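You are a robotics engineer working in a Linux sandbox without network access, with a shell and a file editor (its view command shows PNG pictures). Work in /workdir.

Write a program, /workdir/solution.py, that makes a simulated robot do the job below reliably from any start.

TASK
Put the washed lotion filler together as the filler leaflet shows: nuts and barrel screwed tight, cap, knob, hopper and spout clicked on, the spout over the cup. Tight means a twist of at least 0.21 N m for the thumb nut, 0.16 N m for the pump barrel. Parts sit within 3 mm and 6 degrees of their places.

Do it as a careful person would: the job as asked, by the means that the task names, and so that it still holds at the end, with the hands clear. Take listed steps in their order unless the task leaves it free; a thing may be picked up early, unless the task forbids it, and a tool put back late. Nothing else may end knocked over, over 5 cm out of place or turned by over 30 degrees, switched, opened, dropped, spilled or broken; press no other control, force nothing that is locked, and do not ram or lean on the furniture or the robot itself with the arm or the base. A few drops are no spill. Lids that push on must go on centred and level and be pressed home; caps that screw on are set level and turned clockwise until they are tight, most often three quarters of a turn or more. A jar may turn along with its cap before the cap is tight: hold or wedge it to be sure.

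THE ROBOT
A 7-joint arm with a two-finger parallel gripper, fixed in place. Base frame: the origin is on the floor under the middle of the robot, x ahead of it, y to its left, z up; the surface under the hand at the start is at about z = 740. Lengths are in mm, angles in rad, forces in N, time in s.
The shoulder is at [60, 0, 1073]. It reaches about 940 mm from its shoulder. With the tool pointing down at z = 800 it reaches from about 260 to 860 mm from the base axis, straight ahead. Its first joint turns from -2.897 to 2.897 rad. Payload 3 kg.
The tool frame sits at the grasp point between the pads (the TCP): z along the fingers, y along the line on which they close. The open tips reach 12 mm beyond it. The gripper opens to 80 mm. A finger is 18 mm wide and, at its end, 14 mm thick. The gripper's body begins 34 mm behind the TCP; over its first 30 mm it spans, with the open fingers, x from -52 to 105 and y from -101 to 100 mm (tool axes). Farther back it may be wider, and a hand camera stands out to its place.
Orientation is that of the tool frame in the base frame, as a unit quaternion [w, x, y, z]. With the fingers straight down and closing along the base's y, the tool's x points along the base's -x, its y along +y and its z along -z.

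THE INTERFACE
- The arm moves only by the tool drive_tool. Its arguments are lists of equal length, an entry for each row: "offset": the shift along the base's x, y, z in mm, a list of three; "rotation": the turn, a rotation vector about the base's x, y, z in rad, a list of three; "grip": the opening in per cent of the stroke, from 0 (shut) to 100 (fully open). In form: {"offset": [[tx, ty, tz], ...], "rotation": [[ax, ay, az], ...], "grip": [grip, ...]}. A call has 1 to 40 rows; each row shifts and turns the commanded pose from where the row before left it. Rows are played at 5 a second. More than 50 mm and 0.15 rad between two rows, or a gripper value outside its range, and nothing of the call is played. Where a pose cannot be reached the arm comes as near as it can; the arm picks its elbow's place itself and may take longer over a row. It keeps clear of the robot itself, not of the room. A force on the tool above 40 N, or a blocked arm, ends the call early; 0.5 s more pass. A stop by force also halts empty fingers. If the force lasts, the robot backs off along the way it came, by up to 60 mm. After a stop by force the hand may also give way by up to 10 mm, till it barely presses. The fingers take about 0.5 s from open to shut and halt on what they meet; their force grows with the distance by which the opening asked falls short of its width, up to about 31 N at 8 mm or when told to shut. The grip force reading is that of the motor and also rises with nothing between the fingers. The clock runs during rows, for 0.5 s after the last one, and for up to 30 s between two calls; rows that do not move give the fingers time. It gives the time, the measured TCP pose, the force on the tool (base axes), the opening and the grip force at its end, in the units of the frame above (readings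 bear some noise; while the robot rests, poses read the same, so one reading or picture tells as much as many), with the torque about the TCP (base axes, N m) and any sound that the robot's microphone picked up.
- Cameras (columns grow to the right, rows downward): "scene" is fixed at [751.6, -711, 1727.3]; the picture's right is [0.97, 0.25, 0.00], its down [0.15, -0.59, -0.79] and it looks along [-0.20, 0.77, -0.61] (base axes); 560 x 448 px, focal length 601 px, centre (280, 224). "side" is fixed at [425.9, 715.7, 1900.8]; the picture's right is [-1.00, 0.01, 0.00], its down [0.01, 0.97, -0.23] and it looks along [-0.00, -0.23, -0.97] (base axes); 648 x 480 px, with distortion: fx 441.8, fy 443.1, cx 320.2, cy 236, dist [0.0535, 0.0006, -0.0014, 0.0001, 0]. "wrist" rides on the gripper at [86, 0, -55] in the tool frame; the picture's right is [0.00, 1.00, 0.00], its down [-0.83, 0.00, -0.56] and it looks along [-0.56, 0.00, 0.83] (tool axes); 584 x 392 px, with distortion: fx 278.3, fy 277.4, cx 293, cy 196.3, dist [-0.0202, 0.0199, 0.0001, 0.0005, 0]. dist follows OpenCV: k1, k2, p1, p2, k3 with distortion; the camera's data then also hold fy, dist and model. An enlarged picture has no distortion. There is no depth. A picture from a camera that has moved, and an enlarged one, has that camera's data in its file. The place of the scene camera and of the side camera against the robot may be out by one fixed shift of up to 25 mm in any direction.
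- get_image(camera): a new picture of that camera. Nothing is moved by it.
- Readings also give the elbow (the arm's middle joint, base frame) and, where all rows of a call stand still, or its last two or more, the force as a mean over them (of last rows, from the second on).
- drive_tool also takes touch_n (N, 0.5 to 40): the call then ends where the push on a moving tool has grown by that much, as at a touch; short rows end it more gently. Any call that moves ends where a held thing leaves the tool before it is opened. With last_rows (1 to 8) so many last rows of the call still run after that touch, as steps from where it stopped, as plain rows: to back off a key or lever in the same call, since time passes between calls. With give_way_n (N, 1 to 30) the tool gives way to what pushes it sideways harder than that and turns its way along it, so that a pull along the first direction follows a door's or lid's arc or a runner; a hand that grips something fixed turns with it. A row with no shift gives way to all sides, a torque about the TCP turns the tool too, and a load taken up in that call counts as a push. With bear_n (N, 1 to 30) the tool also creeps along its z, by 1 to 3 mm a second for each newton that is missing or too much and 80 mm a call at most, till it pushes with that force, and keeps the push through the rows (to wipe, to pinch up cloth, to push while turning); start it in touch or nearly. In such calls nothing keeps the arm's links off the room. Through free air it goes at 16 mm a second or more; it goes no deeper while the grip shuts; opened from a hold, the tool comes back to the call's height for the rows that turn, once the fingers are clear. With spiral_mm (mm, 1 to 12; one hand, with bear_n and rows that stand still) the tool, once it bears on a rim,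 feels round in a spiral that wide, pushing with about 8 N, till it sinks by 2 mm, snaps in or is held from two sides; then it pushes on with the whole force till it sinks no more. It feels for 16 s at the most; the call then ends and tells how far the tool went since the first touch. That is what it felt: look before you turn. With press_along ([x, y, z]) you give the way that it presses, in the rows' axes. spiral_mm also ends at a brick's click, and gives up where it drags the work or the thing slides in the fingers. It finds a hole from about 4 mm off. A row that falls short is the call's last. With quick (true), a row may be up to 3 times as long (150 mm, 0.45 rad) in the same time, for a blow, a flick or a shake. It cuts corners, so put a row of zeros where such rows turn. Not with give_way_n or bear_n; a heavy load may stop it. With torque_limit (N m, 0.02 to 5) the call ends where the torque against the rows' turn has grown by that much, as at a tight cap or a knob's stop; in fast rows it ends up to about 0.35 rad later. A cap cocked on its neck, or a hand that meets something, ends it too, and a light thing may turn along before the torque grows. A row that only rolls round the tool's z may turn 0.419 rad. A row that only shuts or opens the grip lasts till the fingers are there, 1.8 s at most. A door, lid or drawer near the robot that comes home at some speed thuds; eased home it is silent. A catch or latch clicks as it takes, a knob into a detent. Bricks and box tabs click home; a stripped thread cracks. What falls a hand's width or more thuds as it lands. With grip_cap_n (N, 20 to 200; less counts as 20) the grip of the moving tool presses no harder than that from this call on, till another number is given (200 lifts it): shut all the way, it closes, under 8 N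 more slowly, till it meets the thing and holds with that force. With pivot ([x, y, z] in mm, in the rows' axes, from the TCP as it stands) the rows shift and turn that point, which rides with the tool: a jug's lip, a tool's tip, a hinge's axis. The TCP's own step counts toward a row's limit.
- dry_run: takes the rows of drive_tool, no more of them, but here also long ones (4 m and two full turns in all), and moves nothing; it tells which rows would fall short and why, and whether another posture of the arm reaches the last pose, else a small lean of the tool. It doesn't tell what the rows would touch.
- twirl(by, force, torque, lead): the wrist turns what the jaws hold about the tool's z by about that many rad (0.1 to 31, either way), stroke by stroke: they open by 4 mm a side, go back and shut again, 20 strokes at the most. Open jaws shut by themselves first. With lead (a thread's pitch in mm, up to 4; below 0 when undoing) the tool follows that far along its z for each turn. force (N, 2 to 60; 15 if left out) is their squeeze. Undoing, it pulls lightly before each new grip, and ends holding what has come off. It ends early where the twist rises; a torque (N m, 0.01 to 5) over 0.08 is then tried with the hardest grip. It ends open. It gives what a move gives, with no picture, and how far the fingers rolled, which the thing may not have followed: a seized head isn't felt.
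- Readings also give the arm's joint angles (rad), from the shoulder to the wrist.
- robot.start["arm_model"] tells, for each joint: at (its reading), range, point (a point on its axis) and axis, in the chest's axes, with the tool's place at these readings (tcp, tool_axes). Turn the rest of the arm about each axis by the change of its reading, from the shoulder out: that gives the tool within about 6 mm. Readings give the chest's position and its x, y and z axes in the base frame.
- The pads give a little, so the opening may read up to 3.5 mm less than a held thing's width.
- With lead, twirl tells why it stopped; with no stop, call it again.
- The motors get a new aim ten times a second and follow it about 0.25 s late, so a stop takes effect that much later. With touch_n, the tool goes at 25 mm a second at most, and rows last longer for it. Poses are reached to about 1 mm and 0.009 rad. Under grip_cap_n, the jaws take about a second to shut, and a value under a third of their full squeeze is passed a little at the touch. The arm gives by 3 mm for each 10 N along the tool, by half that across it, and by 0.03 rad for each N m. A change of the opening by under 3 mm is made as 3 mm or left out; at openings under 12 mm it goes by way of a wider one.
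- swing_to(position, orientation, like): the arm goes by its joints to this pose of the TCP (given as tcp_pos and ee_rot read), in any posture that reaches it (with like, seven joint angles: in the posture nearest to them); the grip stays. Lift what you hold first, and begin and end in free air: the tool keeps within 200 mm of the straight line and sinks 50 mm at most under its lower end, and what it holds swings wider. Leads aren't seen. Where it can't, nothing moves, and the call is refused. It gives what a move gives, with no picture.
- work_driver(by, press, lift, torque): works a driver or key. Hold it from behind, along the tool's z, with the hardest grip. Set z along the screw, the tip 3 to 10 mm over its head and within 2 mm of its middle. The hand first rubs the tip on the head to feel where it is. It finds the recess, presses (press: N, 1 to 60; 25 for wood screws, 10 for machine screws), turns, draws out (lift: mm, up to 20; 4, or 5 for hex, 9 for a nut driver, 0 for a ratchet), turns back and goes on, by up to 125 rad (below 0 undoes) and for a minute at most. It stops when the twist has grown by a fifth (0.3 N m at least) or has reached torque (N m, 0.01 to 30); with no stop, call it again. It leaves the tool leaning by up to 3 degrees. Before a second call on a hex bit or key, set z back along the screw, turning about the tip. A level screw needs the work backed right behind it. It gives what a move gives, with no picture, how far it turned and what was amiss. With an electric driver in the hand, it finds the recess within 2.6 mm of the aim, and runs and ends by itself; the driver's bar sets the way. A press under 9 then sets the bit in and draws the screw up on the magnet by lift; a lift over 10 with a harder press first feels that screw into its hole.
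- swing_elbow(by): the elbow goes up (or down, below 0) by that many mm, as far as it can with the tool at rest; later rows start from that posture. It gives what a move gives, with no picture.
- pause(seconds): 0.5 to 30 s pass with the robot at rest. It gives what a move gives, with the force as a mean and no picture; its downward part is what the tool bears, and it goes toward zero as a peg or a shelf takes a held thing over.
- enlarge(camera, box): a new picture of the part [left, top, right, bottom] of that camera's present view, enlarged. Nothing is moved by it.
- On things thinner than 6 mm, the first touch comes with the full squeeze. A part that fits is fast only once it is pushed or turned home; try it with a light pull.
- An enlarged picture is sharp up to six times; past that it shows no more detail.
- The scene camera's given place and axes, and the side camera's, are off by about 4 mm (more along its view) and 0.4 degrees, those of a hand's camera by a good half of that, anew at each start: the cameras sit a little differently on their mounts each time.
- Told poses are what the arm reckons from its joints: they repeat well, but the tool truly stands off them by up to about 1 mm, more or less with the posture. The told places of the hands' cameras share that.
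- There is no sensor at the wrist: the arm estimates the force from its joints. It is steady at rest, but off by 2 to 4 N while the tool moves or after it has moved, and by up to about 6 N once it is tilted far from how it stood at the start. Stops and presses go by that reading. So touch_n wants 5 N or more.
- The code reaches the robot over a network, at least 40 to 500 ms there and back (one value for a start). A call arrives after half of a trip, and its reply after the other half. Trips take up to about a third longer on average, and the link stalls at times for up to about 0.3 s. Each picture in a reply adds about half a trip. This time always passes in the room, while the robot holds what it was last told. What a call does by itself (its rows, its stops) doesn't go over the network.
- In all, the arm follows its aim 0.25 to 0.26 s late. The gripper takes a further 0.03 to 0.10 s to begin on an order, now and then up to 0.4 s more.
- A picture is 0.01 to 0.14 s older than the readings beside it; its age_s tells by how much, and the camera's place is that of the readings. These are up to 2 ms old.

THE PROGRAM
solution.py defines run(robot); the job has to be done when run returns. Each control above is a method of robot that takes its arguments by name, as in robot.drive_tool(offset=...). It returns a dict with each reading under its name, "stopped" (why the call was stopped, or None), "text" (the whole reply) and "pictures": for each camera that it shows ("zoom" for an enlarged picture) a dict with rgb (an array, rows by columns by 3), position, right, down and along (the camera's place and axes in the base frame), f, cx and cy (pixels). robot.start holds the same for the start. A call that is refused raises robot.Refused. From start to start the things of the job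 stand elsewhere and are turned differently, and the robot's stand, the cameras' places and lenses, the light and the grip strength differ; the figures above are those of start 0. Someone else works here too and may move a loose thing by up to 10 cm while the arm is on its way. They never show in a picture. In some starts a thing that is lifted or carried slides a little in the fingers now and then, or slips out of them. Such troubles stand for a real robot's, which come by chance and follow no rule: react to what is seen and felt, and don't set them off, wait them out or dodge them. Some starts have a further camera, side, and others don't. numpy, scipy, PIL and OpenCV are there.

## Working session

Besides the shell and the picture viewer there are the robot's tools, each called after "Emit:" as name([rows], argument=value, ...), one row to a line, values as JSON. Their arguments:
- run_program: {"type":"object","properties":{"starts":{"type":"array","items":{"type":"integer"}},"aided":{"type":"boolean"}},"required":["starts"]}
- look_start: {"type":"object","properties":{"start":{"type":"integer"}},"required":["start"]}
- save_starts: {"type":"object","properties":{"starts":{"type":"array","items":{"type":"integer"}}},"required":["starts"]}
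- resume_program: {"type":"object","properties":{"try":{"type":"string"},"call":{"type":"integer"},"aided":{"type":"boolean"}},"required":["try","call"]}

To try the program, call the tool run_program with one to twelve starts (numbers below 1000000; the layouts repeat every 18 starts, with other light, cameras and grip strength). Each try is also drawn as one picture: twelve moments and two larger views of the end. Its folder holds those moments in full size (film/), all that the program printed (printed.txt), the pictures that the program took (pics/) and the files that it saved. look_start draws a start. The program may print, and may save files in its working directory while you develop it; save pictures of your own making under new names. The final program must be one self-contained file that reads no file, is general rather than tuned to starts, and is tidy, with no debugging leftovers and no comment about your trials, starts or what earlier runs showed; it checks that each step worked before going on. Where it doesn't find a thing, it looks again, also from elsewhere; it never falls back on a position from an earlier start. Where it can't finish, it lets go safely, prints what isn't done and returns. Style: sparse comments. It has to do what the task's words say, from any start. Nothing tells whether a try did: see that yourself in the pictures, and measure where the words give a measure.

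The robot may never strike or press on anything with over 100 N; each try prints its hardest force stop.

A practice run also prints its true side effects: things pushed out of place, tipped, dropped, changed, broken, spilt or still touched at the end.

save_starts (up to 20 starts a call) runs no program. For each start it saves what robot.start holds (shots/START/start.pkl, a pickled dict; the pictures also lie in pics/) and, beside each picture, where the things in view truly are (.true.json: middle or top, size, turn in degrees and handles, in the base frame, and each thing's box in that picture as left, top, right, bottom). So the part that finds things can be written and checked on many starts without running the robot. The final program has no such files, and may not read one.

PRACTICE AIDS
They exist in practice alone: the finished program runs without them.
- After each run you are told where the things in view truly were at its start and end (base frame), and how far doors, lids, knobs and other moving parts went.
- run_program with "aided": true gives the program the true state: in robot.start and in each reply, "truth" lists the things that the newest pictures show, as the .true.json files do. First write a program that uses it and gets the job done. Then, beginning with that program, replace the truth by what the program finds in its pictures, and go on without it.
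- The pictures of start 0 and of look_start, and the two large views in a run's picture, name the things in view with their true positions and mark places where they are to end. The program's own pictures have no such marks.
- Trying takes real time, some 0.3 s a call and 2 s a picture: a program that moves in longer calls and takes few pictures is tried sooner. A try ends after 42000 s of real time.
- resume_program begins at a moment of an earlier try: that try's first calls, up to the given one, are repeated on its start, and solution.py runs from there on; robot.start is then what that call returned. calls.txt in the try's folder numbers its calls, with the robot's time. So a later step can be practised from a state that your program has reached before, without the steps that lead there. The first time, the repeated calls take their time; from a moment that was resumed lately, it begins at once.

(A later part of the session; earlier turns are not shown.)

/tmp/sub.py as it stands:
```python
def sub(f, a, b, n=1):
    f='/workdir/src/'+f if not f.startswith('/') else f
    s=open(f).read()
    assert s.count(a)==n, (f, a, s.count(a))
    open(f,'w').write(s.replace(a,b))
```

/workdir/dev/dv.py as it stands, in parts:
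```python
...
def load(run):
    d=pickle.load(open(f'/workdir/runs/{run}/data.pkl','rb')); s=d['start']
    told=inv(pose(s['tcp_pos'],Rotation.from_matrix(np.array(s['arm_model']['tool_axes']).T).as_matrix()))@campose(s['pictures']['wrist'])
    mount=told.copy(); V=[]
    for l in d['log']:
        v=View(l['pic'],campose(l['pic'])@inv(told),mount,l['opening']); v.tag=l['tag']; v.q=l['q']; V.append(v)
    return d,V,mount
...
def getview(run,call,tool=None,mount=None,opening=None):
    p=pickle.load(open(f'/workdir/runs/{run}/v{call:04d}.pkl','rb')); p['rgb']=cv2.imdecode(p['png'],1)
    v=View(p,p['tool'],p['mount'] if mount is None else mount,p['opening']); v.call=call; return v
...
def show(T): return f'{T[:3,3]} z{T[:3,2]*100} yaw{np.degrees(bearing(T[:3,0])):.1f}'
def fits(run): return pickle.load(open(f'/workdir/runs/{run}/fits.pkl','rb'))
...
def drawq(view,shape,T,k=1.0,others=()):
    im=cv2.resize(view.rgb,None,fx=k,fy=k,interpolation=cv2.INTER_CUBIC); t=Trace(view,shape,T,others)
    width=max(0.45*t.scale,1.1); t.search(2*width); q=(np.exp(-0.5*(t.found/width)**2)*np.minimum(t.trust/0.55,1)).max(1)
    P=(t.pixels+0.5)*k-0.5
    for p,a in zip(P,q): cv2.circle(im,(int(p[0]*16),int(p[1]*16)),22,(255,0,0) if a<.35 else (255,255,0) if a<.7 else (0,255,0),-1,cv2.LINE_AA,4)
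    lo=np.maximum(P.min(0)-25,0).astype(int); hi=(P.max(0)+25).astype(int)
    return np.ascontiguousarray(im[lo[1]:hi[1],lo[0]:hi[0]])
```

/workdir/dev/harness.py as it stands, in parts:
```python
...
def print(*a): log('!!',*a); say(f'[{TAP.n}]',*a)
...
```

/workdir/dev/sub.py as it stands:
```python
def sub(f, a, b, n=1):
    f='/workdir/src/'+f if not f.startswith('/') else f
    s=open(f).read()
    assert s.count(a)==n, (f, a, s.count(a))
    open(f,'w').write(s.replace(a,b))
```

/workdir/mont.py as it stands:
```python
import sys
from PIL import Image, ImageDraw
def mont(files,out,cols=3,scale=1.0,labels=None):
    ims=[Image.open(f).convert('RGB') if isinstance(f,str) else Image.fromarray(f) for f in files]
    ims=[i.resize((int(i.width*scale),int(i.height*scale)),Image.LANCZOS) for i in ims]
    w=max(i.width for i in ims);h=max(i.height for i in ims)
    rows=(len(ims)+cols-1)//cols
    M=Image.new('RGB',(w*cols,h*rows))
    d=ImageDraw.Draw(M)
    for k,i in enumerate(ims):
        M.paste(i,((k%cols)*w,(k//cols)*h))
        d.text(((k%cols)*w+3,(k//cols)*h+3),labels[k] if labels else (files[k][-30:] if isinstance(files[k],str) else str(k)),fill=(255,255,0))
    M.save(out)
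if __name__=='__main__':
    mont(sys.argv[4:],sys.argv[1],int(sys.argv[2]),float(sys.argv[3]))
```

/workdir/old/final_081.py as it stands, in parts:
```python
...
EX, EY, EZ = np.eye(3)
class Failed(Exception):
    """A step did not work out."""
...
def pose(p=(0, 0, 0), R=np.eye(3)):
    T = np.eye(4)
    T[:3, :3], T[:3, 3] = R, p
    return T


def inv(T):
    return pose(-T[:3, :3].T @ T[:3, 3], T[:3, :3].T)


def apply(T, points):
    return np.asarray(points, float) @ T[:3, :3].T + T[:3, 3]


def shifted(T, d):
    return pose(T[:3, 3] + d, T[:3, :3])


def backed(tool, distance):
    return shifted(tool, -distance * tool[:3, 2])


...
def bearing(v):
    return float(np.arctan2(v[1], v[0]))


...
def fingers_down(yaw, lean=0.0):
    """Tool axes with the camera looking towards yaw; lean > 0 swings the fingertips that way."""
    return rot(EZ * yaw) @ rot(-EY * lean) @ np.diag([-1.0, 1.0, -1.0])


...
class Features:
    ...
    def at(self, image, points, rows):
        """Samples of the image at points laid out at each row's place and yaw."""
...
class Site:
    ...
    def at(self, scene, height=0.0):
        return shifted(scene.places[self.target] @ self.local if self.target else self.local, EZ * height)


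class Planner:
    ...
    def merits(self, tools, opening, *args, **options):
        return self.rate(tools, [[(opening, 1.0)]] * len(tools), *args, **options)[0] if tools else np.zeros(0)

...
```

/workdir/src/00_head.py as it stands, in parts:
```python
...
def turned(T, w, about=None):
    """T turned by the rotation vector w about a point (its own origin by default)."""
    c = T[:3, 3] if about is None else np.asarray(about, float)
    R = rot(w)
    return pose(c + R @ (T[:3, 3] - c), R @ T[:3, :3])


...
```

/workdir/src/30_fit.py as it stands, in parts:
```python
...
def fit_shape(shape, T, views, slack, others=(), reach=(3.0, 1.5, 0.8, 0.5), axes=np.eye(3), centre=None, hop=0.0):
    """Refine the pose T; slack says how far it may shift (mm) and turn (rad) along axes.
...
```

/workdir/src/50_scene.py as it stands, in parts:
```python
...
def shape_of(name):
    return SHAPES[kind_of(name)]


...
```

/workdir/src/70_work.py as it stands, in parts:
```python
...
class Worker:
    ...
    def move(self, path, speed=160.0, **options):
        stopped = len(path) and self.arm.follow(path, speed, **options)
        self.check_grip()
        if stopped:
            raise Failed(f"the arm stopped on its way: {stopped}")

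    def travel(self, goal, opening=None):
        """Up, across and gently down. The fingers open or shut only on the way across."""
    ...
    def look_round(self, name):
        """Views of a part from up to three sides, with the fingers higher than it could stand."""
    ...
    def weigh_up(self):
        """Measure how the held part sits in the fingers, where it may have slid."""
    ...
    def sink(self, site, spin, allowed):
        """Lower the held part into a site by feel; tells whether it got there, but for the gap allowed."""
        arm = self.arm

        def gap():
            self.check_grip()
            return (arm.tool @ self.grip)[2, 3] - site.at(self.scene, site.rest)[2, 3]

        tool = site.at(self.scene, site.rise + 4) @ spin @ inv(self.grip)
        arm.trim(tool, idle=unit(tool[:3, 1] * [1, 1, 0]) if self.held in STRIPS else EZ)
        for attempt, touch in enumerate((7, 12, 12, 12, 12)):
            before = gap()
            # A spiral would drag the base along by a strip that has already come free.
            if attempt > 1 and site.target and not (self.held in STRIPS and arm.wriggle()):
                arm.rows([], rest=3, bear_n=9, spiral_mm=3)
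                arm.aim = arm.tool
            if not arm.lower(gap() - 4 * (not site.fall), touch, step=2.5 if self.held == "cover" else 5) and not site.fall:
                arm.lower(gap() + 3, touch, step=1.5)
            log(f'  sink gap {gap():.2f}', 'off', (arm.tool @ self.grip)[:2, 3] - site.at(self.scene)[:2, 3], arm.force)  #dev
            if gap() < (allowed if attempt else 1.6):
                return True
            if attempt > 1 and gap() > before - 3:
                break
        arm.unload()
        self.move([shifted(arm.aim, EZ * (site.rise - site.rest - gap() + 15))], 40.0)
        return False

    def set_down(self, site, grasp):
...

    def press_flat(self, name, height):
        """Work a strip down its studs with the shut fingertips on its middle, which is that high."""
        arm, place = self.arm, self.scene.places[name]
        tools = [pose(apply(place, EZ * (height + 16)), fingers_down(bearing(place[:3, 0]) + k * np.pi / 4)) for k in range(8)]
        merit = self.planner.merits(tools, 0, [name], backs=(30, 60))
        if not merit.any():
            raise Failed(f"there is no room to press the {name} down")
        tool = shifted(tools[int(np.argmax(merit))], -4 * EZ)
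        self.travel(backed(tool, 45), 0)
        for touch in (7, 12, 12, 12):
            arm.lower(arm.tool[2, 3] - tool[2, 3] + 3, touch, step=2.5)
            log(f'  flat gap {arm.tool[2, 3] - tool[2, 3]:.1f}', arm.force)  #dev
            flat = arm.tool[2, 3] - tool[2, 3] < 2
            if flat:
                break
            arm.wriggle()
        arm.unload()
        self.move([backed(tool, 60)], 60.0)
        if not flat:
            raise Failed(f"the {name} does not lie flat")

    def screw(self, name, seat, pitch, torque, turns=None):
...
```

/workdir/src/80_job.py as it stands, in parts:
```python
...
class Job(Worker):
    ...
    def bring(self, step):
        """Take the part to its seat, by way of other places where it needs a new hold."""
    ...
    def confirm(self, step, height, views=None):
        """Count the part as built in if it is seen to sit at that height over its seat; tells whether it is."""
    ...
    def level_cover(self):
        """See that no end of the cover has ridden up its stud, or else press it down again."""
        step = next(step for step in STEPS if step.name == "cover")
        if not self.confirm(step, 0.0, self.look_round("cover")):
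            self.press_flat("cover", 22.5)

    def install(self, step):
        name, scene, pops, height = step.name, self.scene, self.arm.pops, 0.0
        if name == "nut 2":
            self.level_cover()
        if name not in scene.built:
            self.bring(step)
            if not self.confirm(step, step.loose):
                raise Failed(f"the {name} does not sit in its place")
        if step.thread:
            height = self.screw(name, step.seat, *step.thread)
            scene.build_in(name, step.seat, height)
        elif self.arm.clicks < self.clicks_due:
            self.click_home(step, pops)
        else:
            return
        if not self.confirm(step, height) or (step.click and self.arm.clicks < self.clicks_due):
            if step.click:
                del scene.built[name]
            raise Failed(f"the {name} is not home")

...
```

```bash
cd /workdir
python3 - <<'EOF'
exec(open('/workdir/dev/sub.py').read())
sub('70_work.py', '''            if gap() < (allowed if attempt else 1.6):
                return True
''', '''            if gap() < (allowed if attempt else 1.6):
                return True
            # A block that has wedged on both studs would lift the base, so it stays on them.
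            if attempt and self.held == "block" and site.target and gap() < site.rise - 17:
                with contextlib.suppress(Failed):
                    self.weigh_up()
                return True
''')
sub('70_work.py', '''    def press_flat(self, name, height):
        """Work a strip down its studs with the shut fingertips on its middle, which is that high."""
        arm, place = self.arm, self.scene.places[name]
        tools = [pose(apply(place, EZ * (height + 16)), fingers_down(bearing(place[:3, 0]) + k * np.pi / 4)) for k in range(8)]
        merit = self.planner.merits(tools, 0, [name], backs=(30, 60))
        if not merit.any():
            raise Failed(f"there is no room to press the {name} down")
        tool = shifted(tools[int(np.argmax(merit))], -4 * EZ)
        self.travel(backed(tool, 45), 0)
''', '''    def press_flat(self, name, seat, spot):
        """Work a strip down its studs with the shut fingertips on a spot of it; tells whether that spot came to its seat."""
        arm, place = self.arm, seat.at(self.scene)
        tools = [pose(apply(place, spot) + 16 * EZ, fingers_down(bearing(place[:3, 0]) + k * np.pi / 4)) for k in range(8)]
        merit = self.planner.merits(tools, 0, [name], backs=(30, 60))
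        if not merit.any():
            raise Failed(f"there is no room to press the {name} down")
        tool = shifted(tools[int(np.argmax(merit))], -4 * EZ)
        self.travel(backed(tool, seat.rise + 12), 0)
''')
sub('70_work.py', '''        self.move([backed(tool, 60)], 60.0)
        if not flat:
            raise Failed(f"the {name} does not lie flat")
''', '''        self.move([backed(tool, seat.rise + 27)], 60.0)
        return flat
''')
sub('80_job.py', '''        if not self.confirm(step, 0.0, self.look_round("cover")):
            self.press_flat("cover", 22.5)
''', '''        if not self.confirm(step, 0.0, self.look_round("cover")) and not self.press_flat("cover", step.seat, (0, 0, 22.5)):
            raise Failed("the cover does not lie flat")

    def level_block(self, seat):
        """Press down the ends of a block that was left wedged on its studs, the higher one first."""
        off = inv(seat.at(self.scene)) @ self.scene.places["block"]
        high = np.copysign(78, -off[0, 2])
        for _ in range(3):
            if off[2, 3] < 2 or all([self.press_flat("block", seat, (x, 0, 28)) for x in (high, -high)]):
                return
''')
sub('80_job.py', '''            self.bring(step)
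            if not self.confirm''', '''            self.bring(step)
            if name == "block":
                self.level_block(step.seat)
            if not self.confirm''')
EOF
cat dev/build.py; ls dev; sed -n 1,200p dev/job*.py 2>/dev/null | head -120
```

```text
"""python3 dev/build.py final | devfile [run=FOLDER step=NAME once=1 stop=NAME]"""
import sys,glob,pickle,base64,zlib,os,re
os.chdir('/workdir')
opt=dict(a.split('=',1) for a in sys.argv[2:])
src=[open(f).read() for f in sorted(glob.glob('src/*.py'))]
text='\n\n'.join(s.rstrip('\n')+'\n' for s in src)
if sys.argv[1]=='final':
    text=''.join(l for l in text.splitlines(True) if not l.rstrip().endswith('#dev'))
else:
    state=None
    if 'run' in opt:
        state=pickle.load(open(f'runs/{opt["run"]}/marks.pkl','rb'))[opt['step']]
        print('resume try',opt['run'],'call',pickle.loads(zlib.decompress(state))['call'])
    text+='\n\nSTATE=%r\n'%(base64.b64encode(state) if state else None)
    text+=open('dev/harness.py').read()+f'\nONCE={int(opt.get("once",0))}; STOP={opt.get("stop")!r}; LATE={int(opt.get("late",0))}\n'+open(f'dev/{sys.argv[1]}.py').read()
open('solution.py','w').write(text)
compile(text,'solution.py','exec'); print(len(text.splitlines()),'lines')
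aimtest.py
brief.py
build.py
c2.py
caltest.py
collect.py
diag.py
dims.py
drop.py
dv.py
endcheck.py
falltest.py
findtest.py
handfit.py
harness.py
job.py
late255.py
layouts.py
lib1.py
lib2.py
lint.py
mkscenes.py
mounts.pkl
mounts2.pkl
p.sh
plantest.py
proptest.py
pushdiag.py
pushtest.py
scenes.pkl
sheet.py
slidetest.py
spoutstat.py
stripstat.py
sub.py
tight.py
topview.py
track.py
turnstat.py
x0.py
x1.py
x2.py
x3.py
x4.py
x5.py
_init,_ready,_carry=Job.__init__,Job.get_ready,Job.carry_out
LABELS=[s.name+('b' if any(t.name==s.name for t in STEPS[:k]) else '') for k,s in enumerate(STEPS)]
def ready(self):
    if STATE:
        restore(self,TAP.r)
        if isinstance(self.scene.built,list): self.scene.built={s.name:(s.seat.target,s.seat.local) for s in STEPS if s.name in self.scene.built}
        if LATE:
            n=STEPS[LABELS.index(STATE['step'])].name; self.arm.aim=self.arm.tool; self.arm.asked=self.arm.opening; T=self.scene.places.pop(n); self.scene.last[n]=pose(self.arm.tool[:3,3],T[:3,:3])
    else: _ready(self)
def carry(self,step):
    k=STEPS.index(step)
    if STATE and k<LABELS.index(STATE['step']): return
    mark(self,LABELS[k])
    if LABELS[k]==STOP: raise Failed('dev stop')
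    _carry(self,step)
Job.get_ready,Job.carry_out=ready,carry
_run=run
def run(robot):
    global TAP
    TAP=Tap(robot)
    try: _run(TAP)
    except Exception: log(traceback.format_exc()); raise
    finally: dump(); say('end',TAP.n,'calls',round(TAP.clock),'s, cpu',round(time.process_time()))
```

```bash
cd /workdir && cat dev/harness.py dev/late255.py; python3 dev/build.py job "stop=valve 1"
```

```text
import pickle,base64,zlib,sys,time,json,io,traceback
np.set_printoptions(precision=2,suppress=True,linewidth=200)
STATE=pickle.loads(zlib.decompress(base64.b64decode(STATE))) if STATE else None
NAMES={'filler base':'base','valve block':'block','check valve':'valve','port cover':'cover','thumb nut':'nut','pump barrel':'barrel','barrel cap':'cap','dose collar':'collar','plunger knob':'knob','drip cup':'cup','hopper lid':'lid'}
class Tap:
    def __init__(self,robot):
        self.r=robot; self.n=STATE['call'] if STATE else 0; self.Refused=robot.Refused; self.start=dict(robot.start); self.clock=0; self.truth=robot.start.get('truth')
        if STATE:
            for k,v in STATE['start'].items(): self.start[k]=v
    def __getattr__(self,name):
        def f(**k):
            self.n+=1
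            out=getattr(self.r,name)(**k)
            self.clock=out.get('clock',self.clock)
            if 'joint angles' in out: JOINTS.append((self.n,name,out['joint angles']))
            if out.get('truth'): self.truth=out['truth']
            st=out.get('stopped') or ''
            if st and 'as much as was asked' not in st or 'heard' in out or name=='drive_tool' and set(out)-set(SKIP)-PLAIN or 'bear_n' in k:
                log('   >',name,{a:b for a,b in k.items() if a not in('offset','rotation','grip')},'|',' '.join(l for l in out['text'].split('\n') if l.split(':')[0] not in SKIP)[:420])
            return out
        return f
SKIP=('clock','tcp_pos','ee_rot','joint angles','elbow','chest position','chest axes','grasp_force','truth',"joints allow a turn about the tool's z of",'stops so far','ft_torque')
PLAIN={'stopped','text','ft_force','mean force','ft_torque','opening','pictures'}
LAG=False; VERBOSE=False; ONCE=False; TAP=None; MARKS={}; JOINTS=[]; FITS=[]; LOG=open('log.txt','w'); say=print
def log(*a): say(f'[{TAP.n} {TAP.clock:.0f}s]',*a,file=LOG,flush=True)
def print(*a): log('!!',*a); say(f'[{TAP.n}]',*a)
def show(T):
    return f'{T[:3,3]} z{T[:3,2]*100} yaw{np.degrees(bearing(T[:3,0])):.1f}'
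def record(tag,name,T,views):
    FITS.append((tag,name,T.copy(),[(v.call,v.tool,v.mount.copy(),v.opening) for v in views]))
def mark(w,step):
    s=TAP.start; lens=s['pictures']['wrist']
    keep={k:s[k] for k in('arm_model','chest position','chest axes','tcp_pos')}
    keep['pictures']={'wrist':{**lens,'rgb':np.zeros(lens['rgb'].shape,np.uint8)}}
    plain=lambda o:{k:v for k,v in vars(o).items() if k not in('arm','scene','chain','robot','reading','planner','lens','hold','grasp','origin')}
    MARKS[step]=zlib.compress(pickle.dumps(dict(call=TAP.n,step=step,start=keep,worker=plain(w),scene=plain(w.scene),arm=plain(w.arm),joints=w.arm.joints,tool=w.arm.tool)))
    log('== mark',step,f'cpu {time.process_time():.0f}'); dump()
def dump():
    pickle.dump(JOINTS,open('joints.pkl','wb'))
    pickle.dump(MARKS,open('marks.pkl','wb')); pickle.dump(FITS,open('fits.pkl','wb'))
def restore(w,robot):
    for k in('worker','scene','arm'): vars(w if k=='worker' else getattr(w,k)).update(STATE[k])
    w.arm.reading=robot.start
    if 'built' in STATE['worker']: w.scene.built=STATE['worker']['built']
    if 'tcp_pos' not in robot.start: w.arm.rows([],rest=1)
def tell(*names):
    for t in TAP.truth or []:
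        n=NAMES.get(t['name'],t['name'])
        if n in names: log('   truth',n,t['centre'],t['foot_top_z'],'yaw',t['yaw'],'tilt',t['tilt'],{k:v for k,v in t.items() if k not in('name','centre','size','yaw','tilt','foot_top_z','box')} or '')
def keep_view(view,picture):
    view.call=TAP.n
    pickle.dump(dict(f=picture['f'],cx=picture['cx'],cy=picture['cy'],png=cv2.imencode('.jpg',view.rgb,[cv2.IMWRITE_JPEG_QUALITY,97,cv2.IMWRITE_JPEG_SAMPLING_FACTOR,cv2.IMWRITE_JPEG_SAMPLING_FACTOR_444])[1],tool=view.tool,mount=view.mount.copy(),opening=view.opening),open(f'v{TAP.n:04d}.pkl','wb'))
_init,_ready,_carry=Job.__init__,Job.get_ready,Job.carry_out
LABELS=[s.name+('b' if any(t.name==s.name for t in STEPS[:k]) else '') for k,s in enumerate(STEPS)]
def ready(self):
    if STATE:
        restore(self,TAP.r)
        if isinstance(self.scene.built,list): self.scene.built={s.name:(s.seat.target,s.seat.local) for s in STEPS if s.name in self.scene.built}
        if LATE:
            n=STEPS[LABELS.index(STATE['step'])].name; self.arm.aim=self.arm.tool; self.arm.asked=self.arm.opening; T=self.scene.places.pop(n); self.scene.last[n]=pose(self.arm.tool[:3,3],T[:3,:3])
    else: _ready(self)
def carry(self,step):
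    k=STEPS.index(step)
    if STATE and k<LABELS.index(STATE['step']): return
    mark(self,LABELS[k])
    if LABELS[k]==STOP: raise Failed('dev stop')
    _carry(self,step)
Job.get_ready,Job.carry_out=ready,carry
_run=run
def run(robot):
    global TAP
    TAP=Tap(robot)
    try: _run(TAP)
    except Exception: log(traceback.format_exc()); raise
    finally: dump(); say('end',TAP.n,'calls',round(TAP.clock),'s, cpu',round(time.process_time()))

STATE=dict(call=230,step="nut 2",start=pickle.loads(zlib.decompress(base64.b64decode(b'eJzt1X9snGUdAPDrT7ohU0ckYBZiDD8aI4uiGUMLd6HKy1bbIombGkm59m7tzfauu167lTi2OOfW5F3CthdwJAaIETI0w8CcDMS3EhONikZiROMfCpEtosiI/6iQ6Xv3XptKYfi/n88fl+e55/u83+/zfd7c7W6/64HOTMPOqDtcka9ODE1UCsXxqD5tzdeiW6PuIL5782ulr21cFcSnP90bV7ddE8RPDV4z/fiFLUGu4xOv7D+5fW8Qf/f8Ey+Pbu8Ksn8fbh+f2fjHID7+xSvifaW/FsOOar48Wqw/qv60+c5Tq/fcecPvglxzUGzkeO2bxV0njuwNss1B8a1js0/84m/v7HnsxSDX1fflXQ/c/8tzxMYvlHsfnn3yWBJ79ro1P8ycTmMvWHto8P0724Jc5uuHvne265FiUuVkpVSuLVSZG0jbEmQybxgU/4fl+eGf1z0T5FZvaQhyEzONQbq86XNHEvcG8xcvxFUvawzSh1cPNpc/+WBz9/iZJbnfZnnHiubyhkvSQW7owo/UJYdsz+8oTS2ccVntQfbMkkNk777lqZ517/5okH3l7BcO/mqg57/PGL/Yv/WiSwdnguyBR69atan9kiB7+g8fL3x+zbfT3U9uvv5b625/V7L7ZHhH92XnB9nHat/fesc/f58uv/zcyusmv/FcED/6080PffXpK4P4N/f9YOYnx69Nl4+3v7QxfE9/svvUvb/+YM99QXzjmc4Djz/x4zT3bcP9z7569PUg7j36gQ995up8EC9UXgw7p8ZLhWLjlHOpYthWG5mM0u50pj2b33BFs3nrP5W2PlxRq1TGh/I7iosdWnhqEH/2cL34fwXZZua0jMVvF+Oa9bxtldPhqpGx4lTtfZOVqVKtVCk3qsuePJJe2e6FG8nd+aNmdSvT+KXlLaZ987dw2bW+xfLy6y+G5yUNG0pqe2PTFl6pg5enr1TYNVkaqU1Xk6J2RmHH9mppqtb48ehaPFh4UXl6YnJ27dBIpVpcOzE9Xivlq9X8bBS+Y6haHKmUp2rV6ZFadDjZ34iMwvPKhTTkcNSX2Rv1tgxH+6Jbou6+lr62vdHYx8KOQm12sljf0rplfTS3P11tC1t6ooGBgY3/TjQ++jK1aHiu9+JG+SequWfqzQw3zDfmmUO5KFlOfp9Ko2O1aOzasZ56trHrl+a6Mdl97LdDM4OXbonT7pzJHvrZrpvinbfGjd3thcr28jk2X33q2OV/2vNS9qreNX95Yd3W7JX3z33n+T8/n01T58cr5dFz7F6Ibl7R7ubT0tQtW6Igt63QeEHC1pEdyax6cyMumc0ms7G5xnUlTarPtm1qHDupuH5Jy3N2pDm7W/q/csHgI1G8/h9PFx6+LWpW/t7s60dffbZ/OLdQSyY9Qfp/EXZW84VSPhl05EeLQ1NRkJ3fs7p8z4Gbw7bq6PDybP37W/pvau1r2xeN9Yat0x9eeolferNLvGH+9pUZAAAAAAAAAAAAAAAAAAAAAAAAAAAAAAAAAAAAAAAAAAAAAAAAAAAAAAAAAAAAAAAAAAAAAAAAAAAAAAAAAAAAAAAAAAAAAAAAAAAAAAAAAAAAAAAAAAAAAAAAAAAAAAAAAAAAAAAAAAAAAAAAAAAAAAAAAAAAAAAAAAAAAAAAAAAAAAAAAAAAAAAAAAAAAAAAAAAAAAAAAAAAAAAAAAAAAAAAAAAAAAAAAAAAAAAAAAAAAAAAAAAAAAAAAAAAAAAAAAAAAAAAAAAAAAAAAAAAAAAAAAAAAAAAAAAAAAAAAAAAAAAAAAAAAAAAAAAAAAAAAAAAAAAAAAAAAAAAAAAAAAAAAAAAAAAAAAAAAAAAAAAAAAAAAAAAAAAAAAAAAAA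AAAAAAAAAAAAAAAAAAAAAAAAAAAAAAAAAAAAAAAAAAAAAAAAAAAAAAAAAAAAAAAAAAAAAAAAAAAAAAAAAAAAAAAAAAAAAAAAAAAAAAAAAAAAAAAAAAAAAAAAAAAAAAAAAAAAAAAAAAAAAAAAAAAAAAAAAAAAAAAAAAAAAAAAAAAAAAAAAAAAAAAAAAAAAAAAAAAAAAAAAAAAAAAAAAAAAAAAAAAAAAAAAAAAAAAAAAAAAAAAAAAAAAAAAAAAAAAAAAAAAAAAAAAAAAAAAAAAAAAAAAAAAAAAAAAAAAAAAAAAAAAAAAAAAAAAAAAAAAAAAAAAAAAAAAAAAAAAAAAAAAAAAAAAAAAAAAAAAAAAAAAAAAAAAAAAAAAAAAAAAAAAAAAAAAAAAAAAAAAAAAAAAAAAAAAAAAAAAAAAAAAAAAAAAAAAAAAAAAAAAAAAAAAAAAAAAAAAAAAAAAAAAAAAAAAAAAAAAAAAAAAAAAAAAAAAAAAAAAAAAAAD+P93V1RxEtWh4emp67X8A7XeRig=='))))
def ready(self):
    self.arm.reading=TAP.pause(seconds=0.5); self.arm.aim=self.arm.tool; self.arm.asked=self.arm.opening
    self.move([shifted(self.arm.aim,EZ*120)])
    self.calibrate()
    sc=self.scene
    sc.places["base"]=pose([404.0,476.0,TABLE],rot(EZ*np.radians(-42.3)))
    for s in STEPS[:5]: sc.build_in(s.name,s.seat,0)
    sc.build_in("nut 1",STEPS[5].seat,5)
    _ready(self)
Job.get_ready=ready
STATE["start"].update(opening=45.0,ee_rot=[0,0,1,0])
2414 lines
```

Emit:
run_program(starts=[279], aided=true)

```text
start 279: the program ran to its end; ended at 261 s after 115 calls; force stops 0; side effects: none; picture: runs/085_start279/film.png
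truly, at the start (base frame, mm): filler base middle [381.0, 485.0, 777.0], turned -135.0 degrees; valve block middle [243.0, 850.0, 759.0], turned -42.0 degrees; check valve middle [19.0, 752.0, 759.0], turned 72.0 degrees; check valve middle [65.0, 701.0, 759.0], turned -42.0 degrees; gasket middle [139.0, 734.0, 755.0], turned -42.0 degrees; port cover middle [191.0, 792.0, 766.0], turned -42.0 degrees; piston middle [604.0, 339.0, 812.0], turned -44.0 degrees; dose collar middle [631.0, 268.0, 753.0], turned 35.0 degrees; drip cup middle [461.0, 324.0, 756.0], turned -44.0 degrees; hopper lid middle [559.0, 390.0, 760.0], turned -11.0 degrees; thumb nut middle [116.0, 656.0, 753.0], turned -42.0 degrees; thumb nut middle [322.0, 648.0, 748.0], turned 22.0 degrees; pump barrel middle [692.0, 361.0, 764.0], turned 46.0 degrees; barrel cap middle [527.0, 260.0, 754.0], turned -44.0 degrees; plunger knob middle [607.0, 177.0, 758.0], turned -24.0 degrees; spout middle [676.0, 300.0, 754.0], turned 137.0 degrees
truly, at the end (base frame, mm): filler base middle [381.0, 485.0, 777.0], turned -135.0 degrees; valve block middle [409.0, 456.0, 765.0], turned 45.0 degrees; check valve middle [19.0, 752.0, 759.0], turned 72.0 degrees; check valve middle [65.0, 701.0, 759.0], turned -42.0 degrees; gasket middle [140.0, 734.0, 755.0], turned -42.0 degrees; port cover middle [191.0, 792.0, 766.0], turned -42.0 degrees; piston middle [604.0, 339.0, 812.0], turned -44.0 degrees; dose collar middle [631.0, 268.0, 753.0], turned 35.0 degrees; drip cup middle [461.0, 324.0, 756.0], turned -44.0 degrees; hopper lid middle [559.0, 390.0, 760.0], turned -11.0 degrees; thumb nut middle [116.0, 656.0, 753.0], turned -42.0 degrees; thumb nut middle [322.0, 648.0, 748.0], turned 22.0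 degrees; pump barrel middle [692.0, 361.0, 764.0], turned 46.0 degrees; barrel cap middle [527.0, 260.0, 754.0], turned -44.0 degrees; plunger knob middle [607.0, 177.0, 758.0], turned -24.0 degrees; spout middle [676.0, 300.0, 754.0], turned 137.0 degrees
[112] Stopped: dev stop. Not done: valve 1, valve 2, gasket, cover, nut 1, nut 2, barrel, piston, cap, collar, knob, cup, spout, hopper, lid.
end 115 calls 261 s, cpu 32
```

```bash
cd /workdir && grep -v "trim\|travel" runs/085_start279/log.txt | cut -c1-220 | tail -40
```

```text
[7 10s] calibrated [0.38 0.27 0.6 ] 0.99
[31 48s]   doubtful barrel 0.70 [725.34 330.16 763.79] z[-72.92  68.43  -0.  ] yaw46.8 | 0.32 [438.83 363.22 745.  ] z[  0.   0. 100.] yaw94.6 | 0.29 [ 411.92 -388.05  746.17] z[ 2.18 -7.71 99.68] yaw-26.2 |
[31 48s] survey: stray 19 missing []
[31 48s] == mark block cpu 27
[32 75s] plan block merit 0.00 seat None
[35 85s]   sight block [241.39 851.11 743.83] z[  0.   0. 100.] yaw-41.7 moved [-0.9   0.88 -1.04] score 0.98 seen 0.59
[37 89s]   sight block [241.4 851.1 744. ] z[  0.   0. 100.] yaw-41.7 moved [ 0.01 -0.01  0.17] score 0.97 seen 0.59
[41 96s]   gripped block 50.0 34.5 off [ 0.56  0.06 -0.16] [ 1.56 -1.34  2.2 ]
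[44 105s]    > drive_tool {'touch_n': 7} | ft_force: [2.6, 1.0, -2.0] opening: 50.0 stopped in row 9: the force on the tool changed by as much as was asked; the commanded pose now lies on the row's line, as far along as 
[50 118s] plan block merit 0.04 seat (array([-18.  ,   0.  ,  30.99]), 0.6, [12.0, 12.0], [0.04])
[53 128s]   sight block [294.34 804.09 747.69] z[-1.82  1.93 99.96] yaw-41.8 moved [ 0.43 -0.24 -5.25] score 0.97 seen 0.52
[55 131s]   sight block [294.51 803.96 747.37] z[-2.47  2.51 99.94] yaw-41.8 moved [ 0.16 -0.13 -0.32] score 0.97 seen 0.52
[58 137s]   gripped block 50.0 35.2 off [-0.01  0.36 -0.01] [ 1.53 -0.58  1.27]
[61 147s]    > drive_tool {'touch_n': 7} | ft_force: [-0.2, -0.9, 0.2] opening: 50.0 stopped in row 10: the force on the tool changed by as much as was asked; the commanded pose now lies on the row's line, as far along a
[67 160s] plan block merit 0.44 seat (array([ 0.  ,  0.  , 24.75]), 0.46, [12.0, 12.0], [0.44])
[70 167s]   sight block [345.54 758.4  749.95] z[-3.51  3.54 99.88] yaw-41.9 moved [-1.64  0.66 -4.05] score 1.00 seen 0.84
[72 171s]   sight block [345.77 758.47 749.97] z[-3.72  3.18 99.88] yaw-41.9 moved [0.23 0.08 0.02] score 0.98 seen 0.74
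[77 180s]   gripped block 50.0 35.1 off [0.11 1.02 0.48] [-0.07  0.01  1.04]
[79 182s]   in hand block [-0.02 -0.02 -0.31] [-0.05  0.25  0.12] score 0.97 seen 0.43
[86 196s]   target base [-105.  107.   50.] [ 105. -107.   50.] moved [ 0.11  0.2  -0.49] yaw -136.11 score 0.83 seen 0.51
[90 203s]   in hand block [-0.05  0.04  0.1 ] [-0.03  0.27  0.08] score 0.98 seen 0.43
[94 211s]    > drive_tool {'touch_n': 7} | ft_force: [-0.9, 0.3, -0.9] opening: 50.0 stopped in row 9: the force on the tool changed by as much as was asked; the commanded pose now lies on the row's line, as far along as
[94 211s]   sink gap 35.78 off [0.63 0.58] [-0.9  0.3 -0.9]
[95 212s]    > drive_tool {'touch_n': 12} | ft_force: [-0.5, 0.9, -1.1] opening: 50.0 stopped in row 3: the force on the tool changed by as much as was asked; the commanded pose now lies on the row's line, as far along a
[95 212s]   sink gap 35.78 off [0.63 0.58] [-0.5  0.9 -1.1]
[96 212s]   in hand block [-0.22  0.   -0.13] [ 0.    6.25 -0.01] score 0.97 seen 0.42
[103 232s]    > drive_tool {'touch_n': 7} | ft_force: [-0.3, -2.1, 5.4] opening: 0.0 stopped in row 32: the force on the tool changed by as much as was asked; the commanded pose now lies on the row's line, as far along a
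[103 232s]   flat gap 0.9 [-0.3 -2.1  5.4]
[109 251s]    > drive_tool {'touch_n': 7} | ft_force: [0.0, -0.4, 0.1] opening: 0.0 stopped in row 32: the force on the tool changed by as much as was asked; the commanded pose now lies on the row's line, as far along as
[109 251s]   flat gap 0.9 [ 0.  -0.4  0.1]
[112 255s]   confirm block [0.27 0.24 0.15] [-0.23 -0.39  0.73] score 0.96 seen 0.51
[112 255s]    truth block [409.0, 456.0, 765.0] [751.0, 779.0] yaw 45.0 tilt 0 
[112 255s] == mark valve 1 cpu 32
[112 255s] !! Stopped: dev stop. Not done: valve 1, valve 2, gasket, cover, nut 1, nut 2, barrel, piston, cap, collar, knob, cup, spout, hopper, lid.
```

```bash
cd /workdir && cat dev/aimtest.py dev/dv.py | cut -c1-240; cat src/30_fit.py | sed -n 95,190p; grep -h "target base" runs/078_*/log.txt runs/070_*/log.txt runs/063_*/log.txt | sed 's/.*score \([0-9.]*\).*/\1/' | sort -n | tr '\n' ' '
```

```text
exec(open('/workdir/dev/dv.py').read())
import zlib
rows=[]
for d in sorted(glob.glob('/workdir/runs/04[139]_*')):
    run=os.path.basename(d)
    try: F=fits(run); m=pickle.loads(zlib.decompress(pickle.load(open(d+'/marks.pkl','rb'))['block']))
    except Exception as e: continue
    k=[i for i,f in enumerate(F) if f[1]=='base']
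    if not k: continue
    k=k[0]; h=F[k-1]
    if h[0]!='hand' or h[1]!='block': continue
    c=[f for f in F[k:] if f[0]=='fit' and f[1]=='block']
    T0=m['scene']['places']['base']
    true=c[0][2][:2,3] if '143' not in run else apply(F[k][2],[0,40,0])[:2]+[1.5,3.2]
    V=[getview(run,*v) for v in F[k][3]]; hv=getview(run,*h[3][0]); grip=inv(hv.tool)@h[2]
    for v in V: v.loads=[(SHAPES['block'],grip)]
    others=[(shape_of(n),T) for n,T in m['scene']['places'].items() if n not in('base','block',*FIXTURES)]
    err=lambda T:np.linalg.norm(apply(T,[0,40,0])[:2]-true)
    out=[err(T0),err(F[k][2])]; txt=''
    for slack in [(2,2,1,0,0,.01),(2,2,2,0,0,.01),(1,1,2,0,0,.005),(.6,.6,2,0,0,.004)]:
        f=fit_shape(SHAPES['base'],T0,V,slack,others,hop=2.5); out.append(err(f.T)); txt+=f' | {out[-1]:.1f} dz{f.T[2,3]-T0[2,3]:+.1f} s{f.score:.2f}'
    print(run[:3]+run[9:],f'seen {f.seen:.2f} survey {out[0]:.1f} used {out[1]:.1f}',txt); rows.append(out)
R=np.array(rows); print(np.sqrt((R**2).mean(0)),R.max(0))
import sys,glob,pickle,json,os
sys.path.insert(0,'/workdir')
from mont import mont
for f in sorted(glob.glob('/workdir/src/*.py')): exec(compile(open(f).read(),f,'exec'))
np.set_printoptions(precision=2,suppress=True,linewidth=200)
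def campose(p): return pose(p['position'],Rotation.from_matrix(np.array([p['right'],p['down'],p['along']]).T).as_matrix())
def load(run):
    d=pickle.load(open(f'/workdir/runs/{run}/data.pkl','rb')); s=d['start']
    told=inv(pose(s['tcp_pos'],Rotation.from_matrix(np.array(s['arm_model']['tool_axes']).T).as_matrix()))@campose(s['pictures']['wrist'])
    mount=told.copy(); V=[]
    for l in d['log']:
        v=View(l['pic'],campose(l['pic'])@inv(told),mount,l['opening']); v.tag=l['tag']; v.q=l['q']; V.append(v)
    return d,V,mount
def tpose(t):
    T=pose(t['centre'],rot(EZ*np.radians(t['yaw']))); T[2,3]=t['foot_top_z'][0]; return T
def draw(view,items,k=1.0,others=(),crop=True,fingers=True):
    im=cv2.resize(view.rgb,None,fx=k,fy=k,interpolation=cv2.INTER_CUBIC); P=[]
    for shape,T in items:
        t=Trace(view,shape,T,others,fingers)
        for p in (t.pixels+0.5)*k-0.5: cv2.circle(im,(int(p[0]*16),int(p[1]*16)),14,(255,0,255),-1,cv2.LINE_AA,4); P.append(p)
    if crop and P:
        P=np.array(P); lo=np.maximum(P.min(0)-25,0).astype(int); hi=(P.max(0)+25).astype(int); im=im[lo[1]:hi[1],lo[0]:hi[0]]
    return np.ascontiguousarray(im)
def getview(run,call,tool=None,mount=None,opening=None):
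    p=pickle.load(open(f'/workdir/runs/{run}/v{call:04d}.pkl','rb')); p['rgb']=cv2.imdecode(p['png'],1)
    v=View(p,p['tool'],p['mount'] if mount is None else mount,p['opening']); v.call=call; return v
def log(*a): pass
def record(*a): pass
def show(T): return f'{T[:3,3]} z{T[:3,2]*100} yaw{np.degrees(bearing(T[:3,0])):.1f}'
def fits(run): return pickle.load(open(f'/workdir/runs/{run}/fits.pkl','rb'))
def sheet(run,calls,out='/tmp/f.png',cols=3,k=1.0):
    F=fits(run); ims=[];lab=[]
    for c in calls:
        its=[f for f in F if any(v[0]==c for v in f[3])]
        if not its: print('no fit at',c); continue
        v=getview(run,*[v for v in its[-1][3] if v[0]==c][0]); last={f[1]:f[2] for f in its}
        ims.append(draw(v,[(shape_of(n),T) for n,T in last.items()],k,crop=False)); lab.append(f'{c} '+' '.join(last))
    mont(ims,out,cols,1.0,lab)
def load2(run):
    d=pickle.load(open(f'/workdir/runs/{run}/data.pkl','rb')); mount=d['told'].copy()
    return d,{k:[getview(run,c,mount=mount) for c in v] for k,v in d['tags'].items()},mount
RUNS=sorted(os.path.basename(os.path.dirname(f)) for f in glob.glob('/workdir/runs/02[2-4]_*/data.pkl'))
NAMES={'filler base':'base','valve block':'block','check valve':'valve','port cover':'cover','thumb nut':'nut','pump barrel':'barrel','barrel cap':'cap','dose collar':'collar','plunger knob':'knob','drip cup':'cup','hopper lid':'lid'}
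VERBOSE=False
def drawq(view,shape,T,k=1.0,others=()):
    im=cv2.resize(view.rgb,None,fx=k,fy=k,interpolation=cv2.INTER_CUBIC); t=Trace(view,shape,T,others)
    width=max(0.45*t.scale,1.1); t.search(2*width); q=(np.exp(-0.5*(t.found/width)**2)*np.minimum(t.trust/0.55,1)).max(1)
    P=(t.pixels+0.5)*k-0.5
    for p,a in zip(P,q): cv2.circle(im,(int(p[0]*16),int(p[1]*16)),22,(255,0,0) if a<.35 else (255,255,0) if a<.7 else (0,255,0),-1,cv2.LINE_AA,4)
    lo=np.maximum(P.min(0)-25,0).astype(int); hi=(P.max(0)+25).astype(int)
    return np.ascontiguousarray(im[lo[1]:hi[1],lo[0]:hi[0]])
        return slope, contrast

    def search(self, reach):
        """Keep the three best edges within reach (pixels) of each point."""
        reach = int(np.ceil(reach)) + 1
        g, contrast = self.profile(reach)
        left, mid, right = g[:, :-2], g[:, 1:-1], g[:, 2:]
        peak = np.where((mid > left) & (mid >= right) & (contrast[:, 1:-1] > 1.5), contrast[:, 1:-1], 0.0)
        fine = 0.5 * (left - right) / np.minimum(left - 2 * mid + right, -1e-9)
        place = np.arange(1 - reach, reach) + np.clip(fine, -0.5, 0.5)
        best = np.argsort(-peak, axis=1)[:, :3]
        strength = np.take_along_axis(peak, best, 1)
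        self.found = np.take_along_axis(place, best, 1)
        self.trust = strength / (strength + 4) * np.sqrt(strength / np.maximum(strength[:, :1], 1e-6))

    def offsets(self, T):
        moved = self.view.project(apply(T, self.points))
        return np.sum((moved - self.pixels) * self.normal, axis=1) / self.stride

    def match(self, offsets, width):
        """Each point's miss to its likeliest edge, and the weight of that match."""
        miss = self.found - offsets[:, None]
        likely = self.trust / (1 + (miss / width) ** 2) ** 2
        k = np.argmax(likely, axis=1)[:, None]
        return np.take_along_axis(miss, k, 1)[:, 0], np.take_along_axis(likely, k, 1)[:, 0] * self.weight


def settle(traces, offsets_at, slack, start, width, rounds=4):
    """Robust Gauss-Newton on parameters x, each held to zero as tightly as its slack says."""
    x, slack = np.array(start, float), np.asarray(slack, float)
    free = np.flatnonzero(slack > 0)
    here = offsets_at(x)
    steps = np.minimum(slack, 1.0) * 1e-3
    slopes = [offsets_at(x + steps[k] * np.eye(len(x))[k]) for k in free]
    J = [np.stack([(s[i] - here[i]) / steps[k] for k, s in zip(free, slopes)], 1) for i in range(len(traces))]
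    dx = np.zeros(len(free))
    for _ in range(rounds):
        H, g = np.diag(1 / slack[free] ** 2), -(x[free] + dx) / slack[free] ** 2
        for trace, at, j in zip(traces, here, J):
            miss, weight = trace.match(at + j @ dx, max(width * trace.scale, 0.8))
            weight = weight * 0.25 / (1 + (0.12 * trace.scale) ** 2)
            H, g = H + (j.T * weight) @ j, g + j.T @ (weight * miss)
        dx = dx + np.linalg.solve(H, g)
    x[free] += dx
    return x


class Fit:
    def __init__(self, T, score, seen):
        self.T, self.score, self.seen = T, score, seen


def nudge(T, x, centre, axes=np.eye(3)):
    return shifted(turned(T, axes @ x[3:6], centre), axes @ x[:3])


def judge(shape, T, views, others=(), fingers=True):
    """The share of the shape's visible edges that the pictures bear out, and how much is visible."""
    hit = count = total = 0.0
    for view in views:
        trace = Trace(view, shape, T, others, fingers)
        total += trace.total
        if len(trace.points):
            width = max(0.45 * trace.scale, 1.45)
            trace.search(2 * width)
            near = np.exp(-0.5 * (trace.found / width) ** 2) * np.minimum(trace.trust / 0.55, 1.0)
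            hit += near.max(axis=1) @ trace.weight
            count += trace.weight.sum()
    return Fit(T, hit / max(count, 12.0), count / max(total, 1e-6))


def fit_shape(shape, T, views, slack, others=(), reach=(3.0, 1.5, 0.8, 0.5), axes=np.eye(3), centre=None, hop=0.0):
    """Refine the pose T; slack says how far it may shift (mm) and turn (rad) along axes.

    A poor fit is begun anew from a hop to each side.
    """
    centre = apply(T, shape.edges[:, :3].mean(axis=0)) if centre is None else centre

    def refine(T, x=np.zeros(6), reach=reach):
        for r in reach:
            traces = [Trace(view, shape, nudge(T, x, centre, axes), others) for view in views]
            traces = [t for t in traces if len(t.points) > 5]
            if not traces:
                break
            for t in traces:
                t.search(max(1.3 * r * t.scale, 2.5))
            x = settle(traces, lambda x: [t.offsets(nudge(T, x, centre, axes)) for t in traces], slack, x, 0.6 * r)
        return judge(shape, nudge(T, x, centre, axes), views, others)

    fits = [refine(T @ pose(R=rot(EZ * turn))) for turn in shape.turns]
    if hop and max(fit.score for fit in fits) < 0.75:
        fits += [refine(T, side * hop * np.eye(6)[k], reach[-3:]) for k in range(3) if slack[k] >= 1 for side in (1, -1)]
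    return max(fits, key=lambda fit: fit.score + 0.02 * (fit is fits[0]))


def calibrate(mount, views):
0.00 0.24 0.25 0.26 0.26 0.26 0.27 0.28 0.29 0.30 0.31 0.59 0.60 0.66 0.72 0.73 0.73 0.73 0.75 0.75 0.75 0.75 0.75 0.76 0.76 0.76 0.76 0.76 0.76 0.76 0.76 0.77 0.77 0.77 0.78 0.78 0.78 0.79 0.79 0.79 0.79 0.79 0.79 0.79 0.80 0.80 0.80 0.80 0.80 0.80 0.80 0.80 0.80 0.80 0.80 0.80 0.80 0.80 0.80 0.81 0.81 0.81 0.81 0.81 0.81 0.81 0.81 0.81 0.81 0.81 0.81 0.82 0.82 0.82 0.82 0.82 0.82 0.82 0.82 0.82 0.82 0.82 0.82 0.82 0.83 0.83 0.83 0.83 0.83 0.83 0.83 0.83 0.83 0.83 0.83 0.84 0.84 0.84 0.84 0.84 0.84 0.84 0.84 0.84 0.84 0.84 0.84 0.84 0.84 0.84 0.85 0.85 0.85 0.85 0.85 0.85 0.85 0.85 0.85 0.85 0.85 0.85 0.85 0.85 0.85 0.85 0.85 0.85 0.85 0.85 0.86 0.86 0.86 0.86 0.86 0.86 0.86 0.86 0.86 0.86 0.86 0.86 0.86 0.86 0.86 0.86 0.86 0.86 0.87 0.87 0.87 0.87 0.87 0.87 0.87 0.87 0.87 0.87 0.88 0.88 0.88 0.88 0.88 0.88 0.88 0.88 0.88 0.88 0.88 0.88 0.88 0.88 0.88 0.88 0.88 0.88 0.88 0.89 0.89 0.89 0.89 0.89 0.89 0.89 0.89 0.89 0.89 0.89 0.90 0.90 0.90 0.90 0.90 0.90 0.90 0.90 0.90 0.90 0.90 0.90 0.90 0.90 0.90 0.90 0.90 0.91 0.91 0.91 0.91 0.91 0.91 0.91 0.91 0.91 0.91 0.91 0.91 0.92 0.92 0.92 0.92 0.92 0.92 0.93 0.93 0.93 0.93 0.94 0.94 0.94 0.94 
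```

```bash
cd /workdir && export OMP_NUM_THREADS=1; cat > dev/x6.py <<'EOF'
exec(open('/workdir/dev/dv.py').read())
import zlib
run='085_start279'
F=fits(run); m=pickle.loads(zlib.decompress(pickle.load(open(f'runs/{run}/marks.pkl','rb'))['block']))
k=[i for i,f in enumerate(F) if f[1]=='base'][0]; h=F[k-1]
T0=m['scene']['places']['base']; print('survey',show(T0)); print('used',show(F[k][2]))
V=[getview(run,*v) for v in F[k][3]]; hv=getview(run,*h[3][0]); grip=inv(hv.tool)@h[2]
for v in V: v.loads=[(SHAPES['block'],grip)]
others=[(shape_of(n),T) for n,T in m['scene']['places'].items() if n not in('base','block',*FIXTURES)]
for a in (-0.02,-0.01,0,0.01,0.02):
    for vs,t in ((V,'both'),(V[:1],'1'),(V[1:],'2')):
        f=fit_shape(SHAPES['base'],turned(T0,EZ*a),vs,(2,2,1,0,0,.01),others,hop=2.5); print(a,t,f.T[:3,3],f'{np.degrees(bearing(f.T[:3,0])):.2f} {f.score:.2f}',end=' | ')
    print()
mont([drawq(v,SHAPES['base'],F[k][2],2.5,others) for v in V],'/tmp/f.png',2,1.0,['a','b'])
EOF
python3 dev/x6.py; grep -h "confirm block" runs/078_*/log.txt runs/070_*/log.txt runs/063_*/log.txt runs/06[0-2]_*/log.txt| sed 's/.*\] \[\(.*\)\] score.*/\1/' | awk '{print $3}' | sort -n | tr '\n' ' '
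```

```text
survey [380.4  485.99 739.76] z[  0.   0. 100.] yaw-135.6
used [380.51 486.19 739.27] z[  0.   0. 100.] yaw-136.1
-0.02 both [380.58 486.27 739.42] -136.29 0.82 | -0.02 1 [380.7  486.49 739.73] -136.54 0.77 | -0.02 2 [380.69 486.27 739.31] -136.10 0.89 | 
-0.01 both [380.56 486.22 739.36] -136.20 0.83 | -0.01 1 [380.44 485.89 739.75] -136.08 0.75 | -0.01 2 [380.71 486.25 739.2 ] -135.95 0.90 | 
0 both [380.51 486.19 739.28] -136.11 0.83 | 0 1 [380.06 485.05 739.62] -135.46 0.81 | 0 2 [380.84 486.17 739.13] -135.71 0.91 | 
0.01 both [380.97 486.03 739.28] -135.61 0.80 | 0.01 1 [379.96 484.98 739.5 ] -135.34 0.81 | 0.01 2 [380.87 486.13 739.12] -135.61 0.90 | 
0.02 both [381.02 486.01 739.26] -135.50 0.78 | 0.02 1 [379.83 484.95 739.45] -135.21 0.81 | 0.02 2 [380.9  486.09 739.13] -135.52 0.88 | 
-0.41 -0.25 -0.2 -0.18 -0.16 -0.1 -0.1 -0.1 -0.05 -0.03 -0.02 0. 0. 0.02 0.03 0.03 0.03 0.03 0.04 0.04 0.06 0.06 0.06 0.09 0.11 0.12 0.12 0.17 0.18 0.18 0.19 0.19 0.19 0.21 0.29 0.32 0.32 
```

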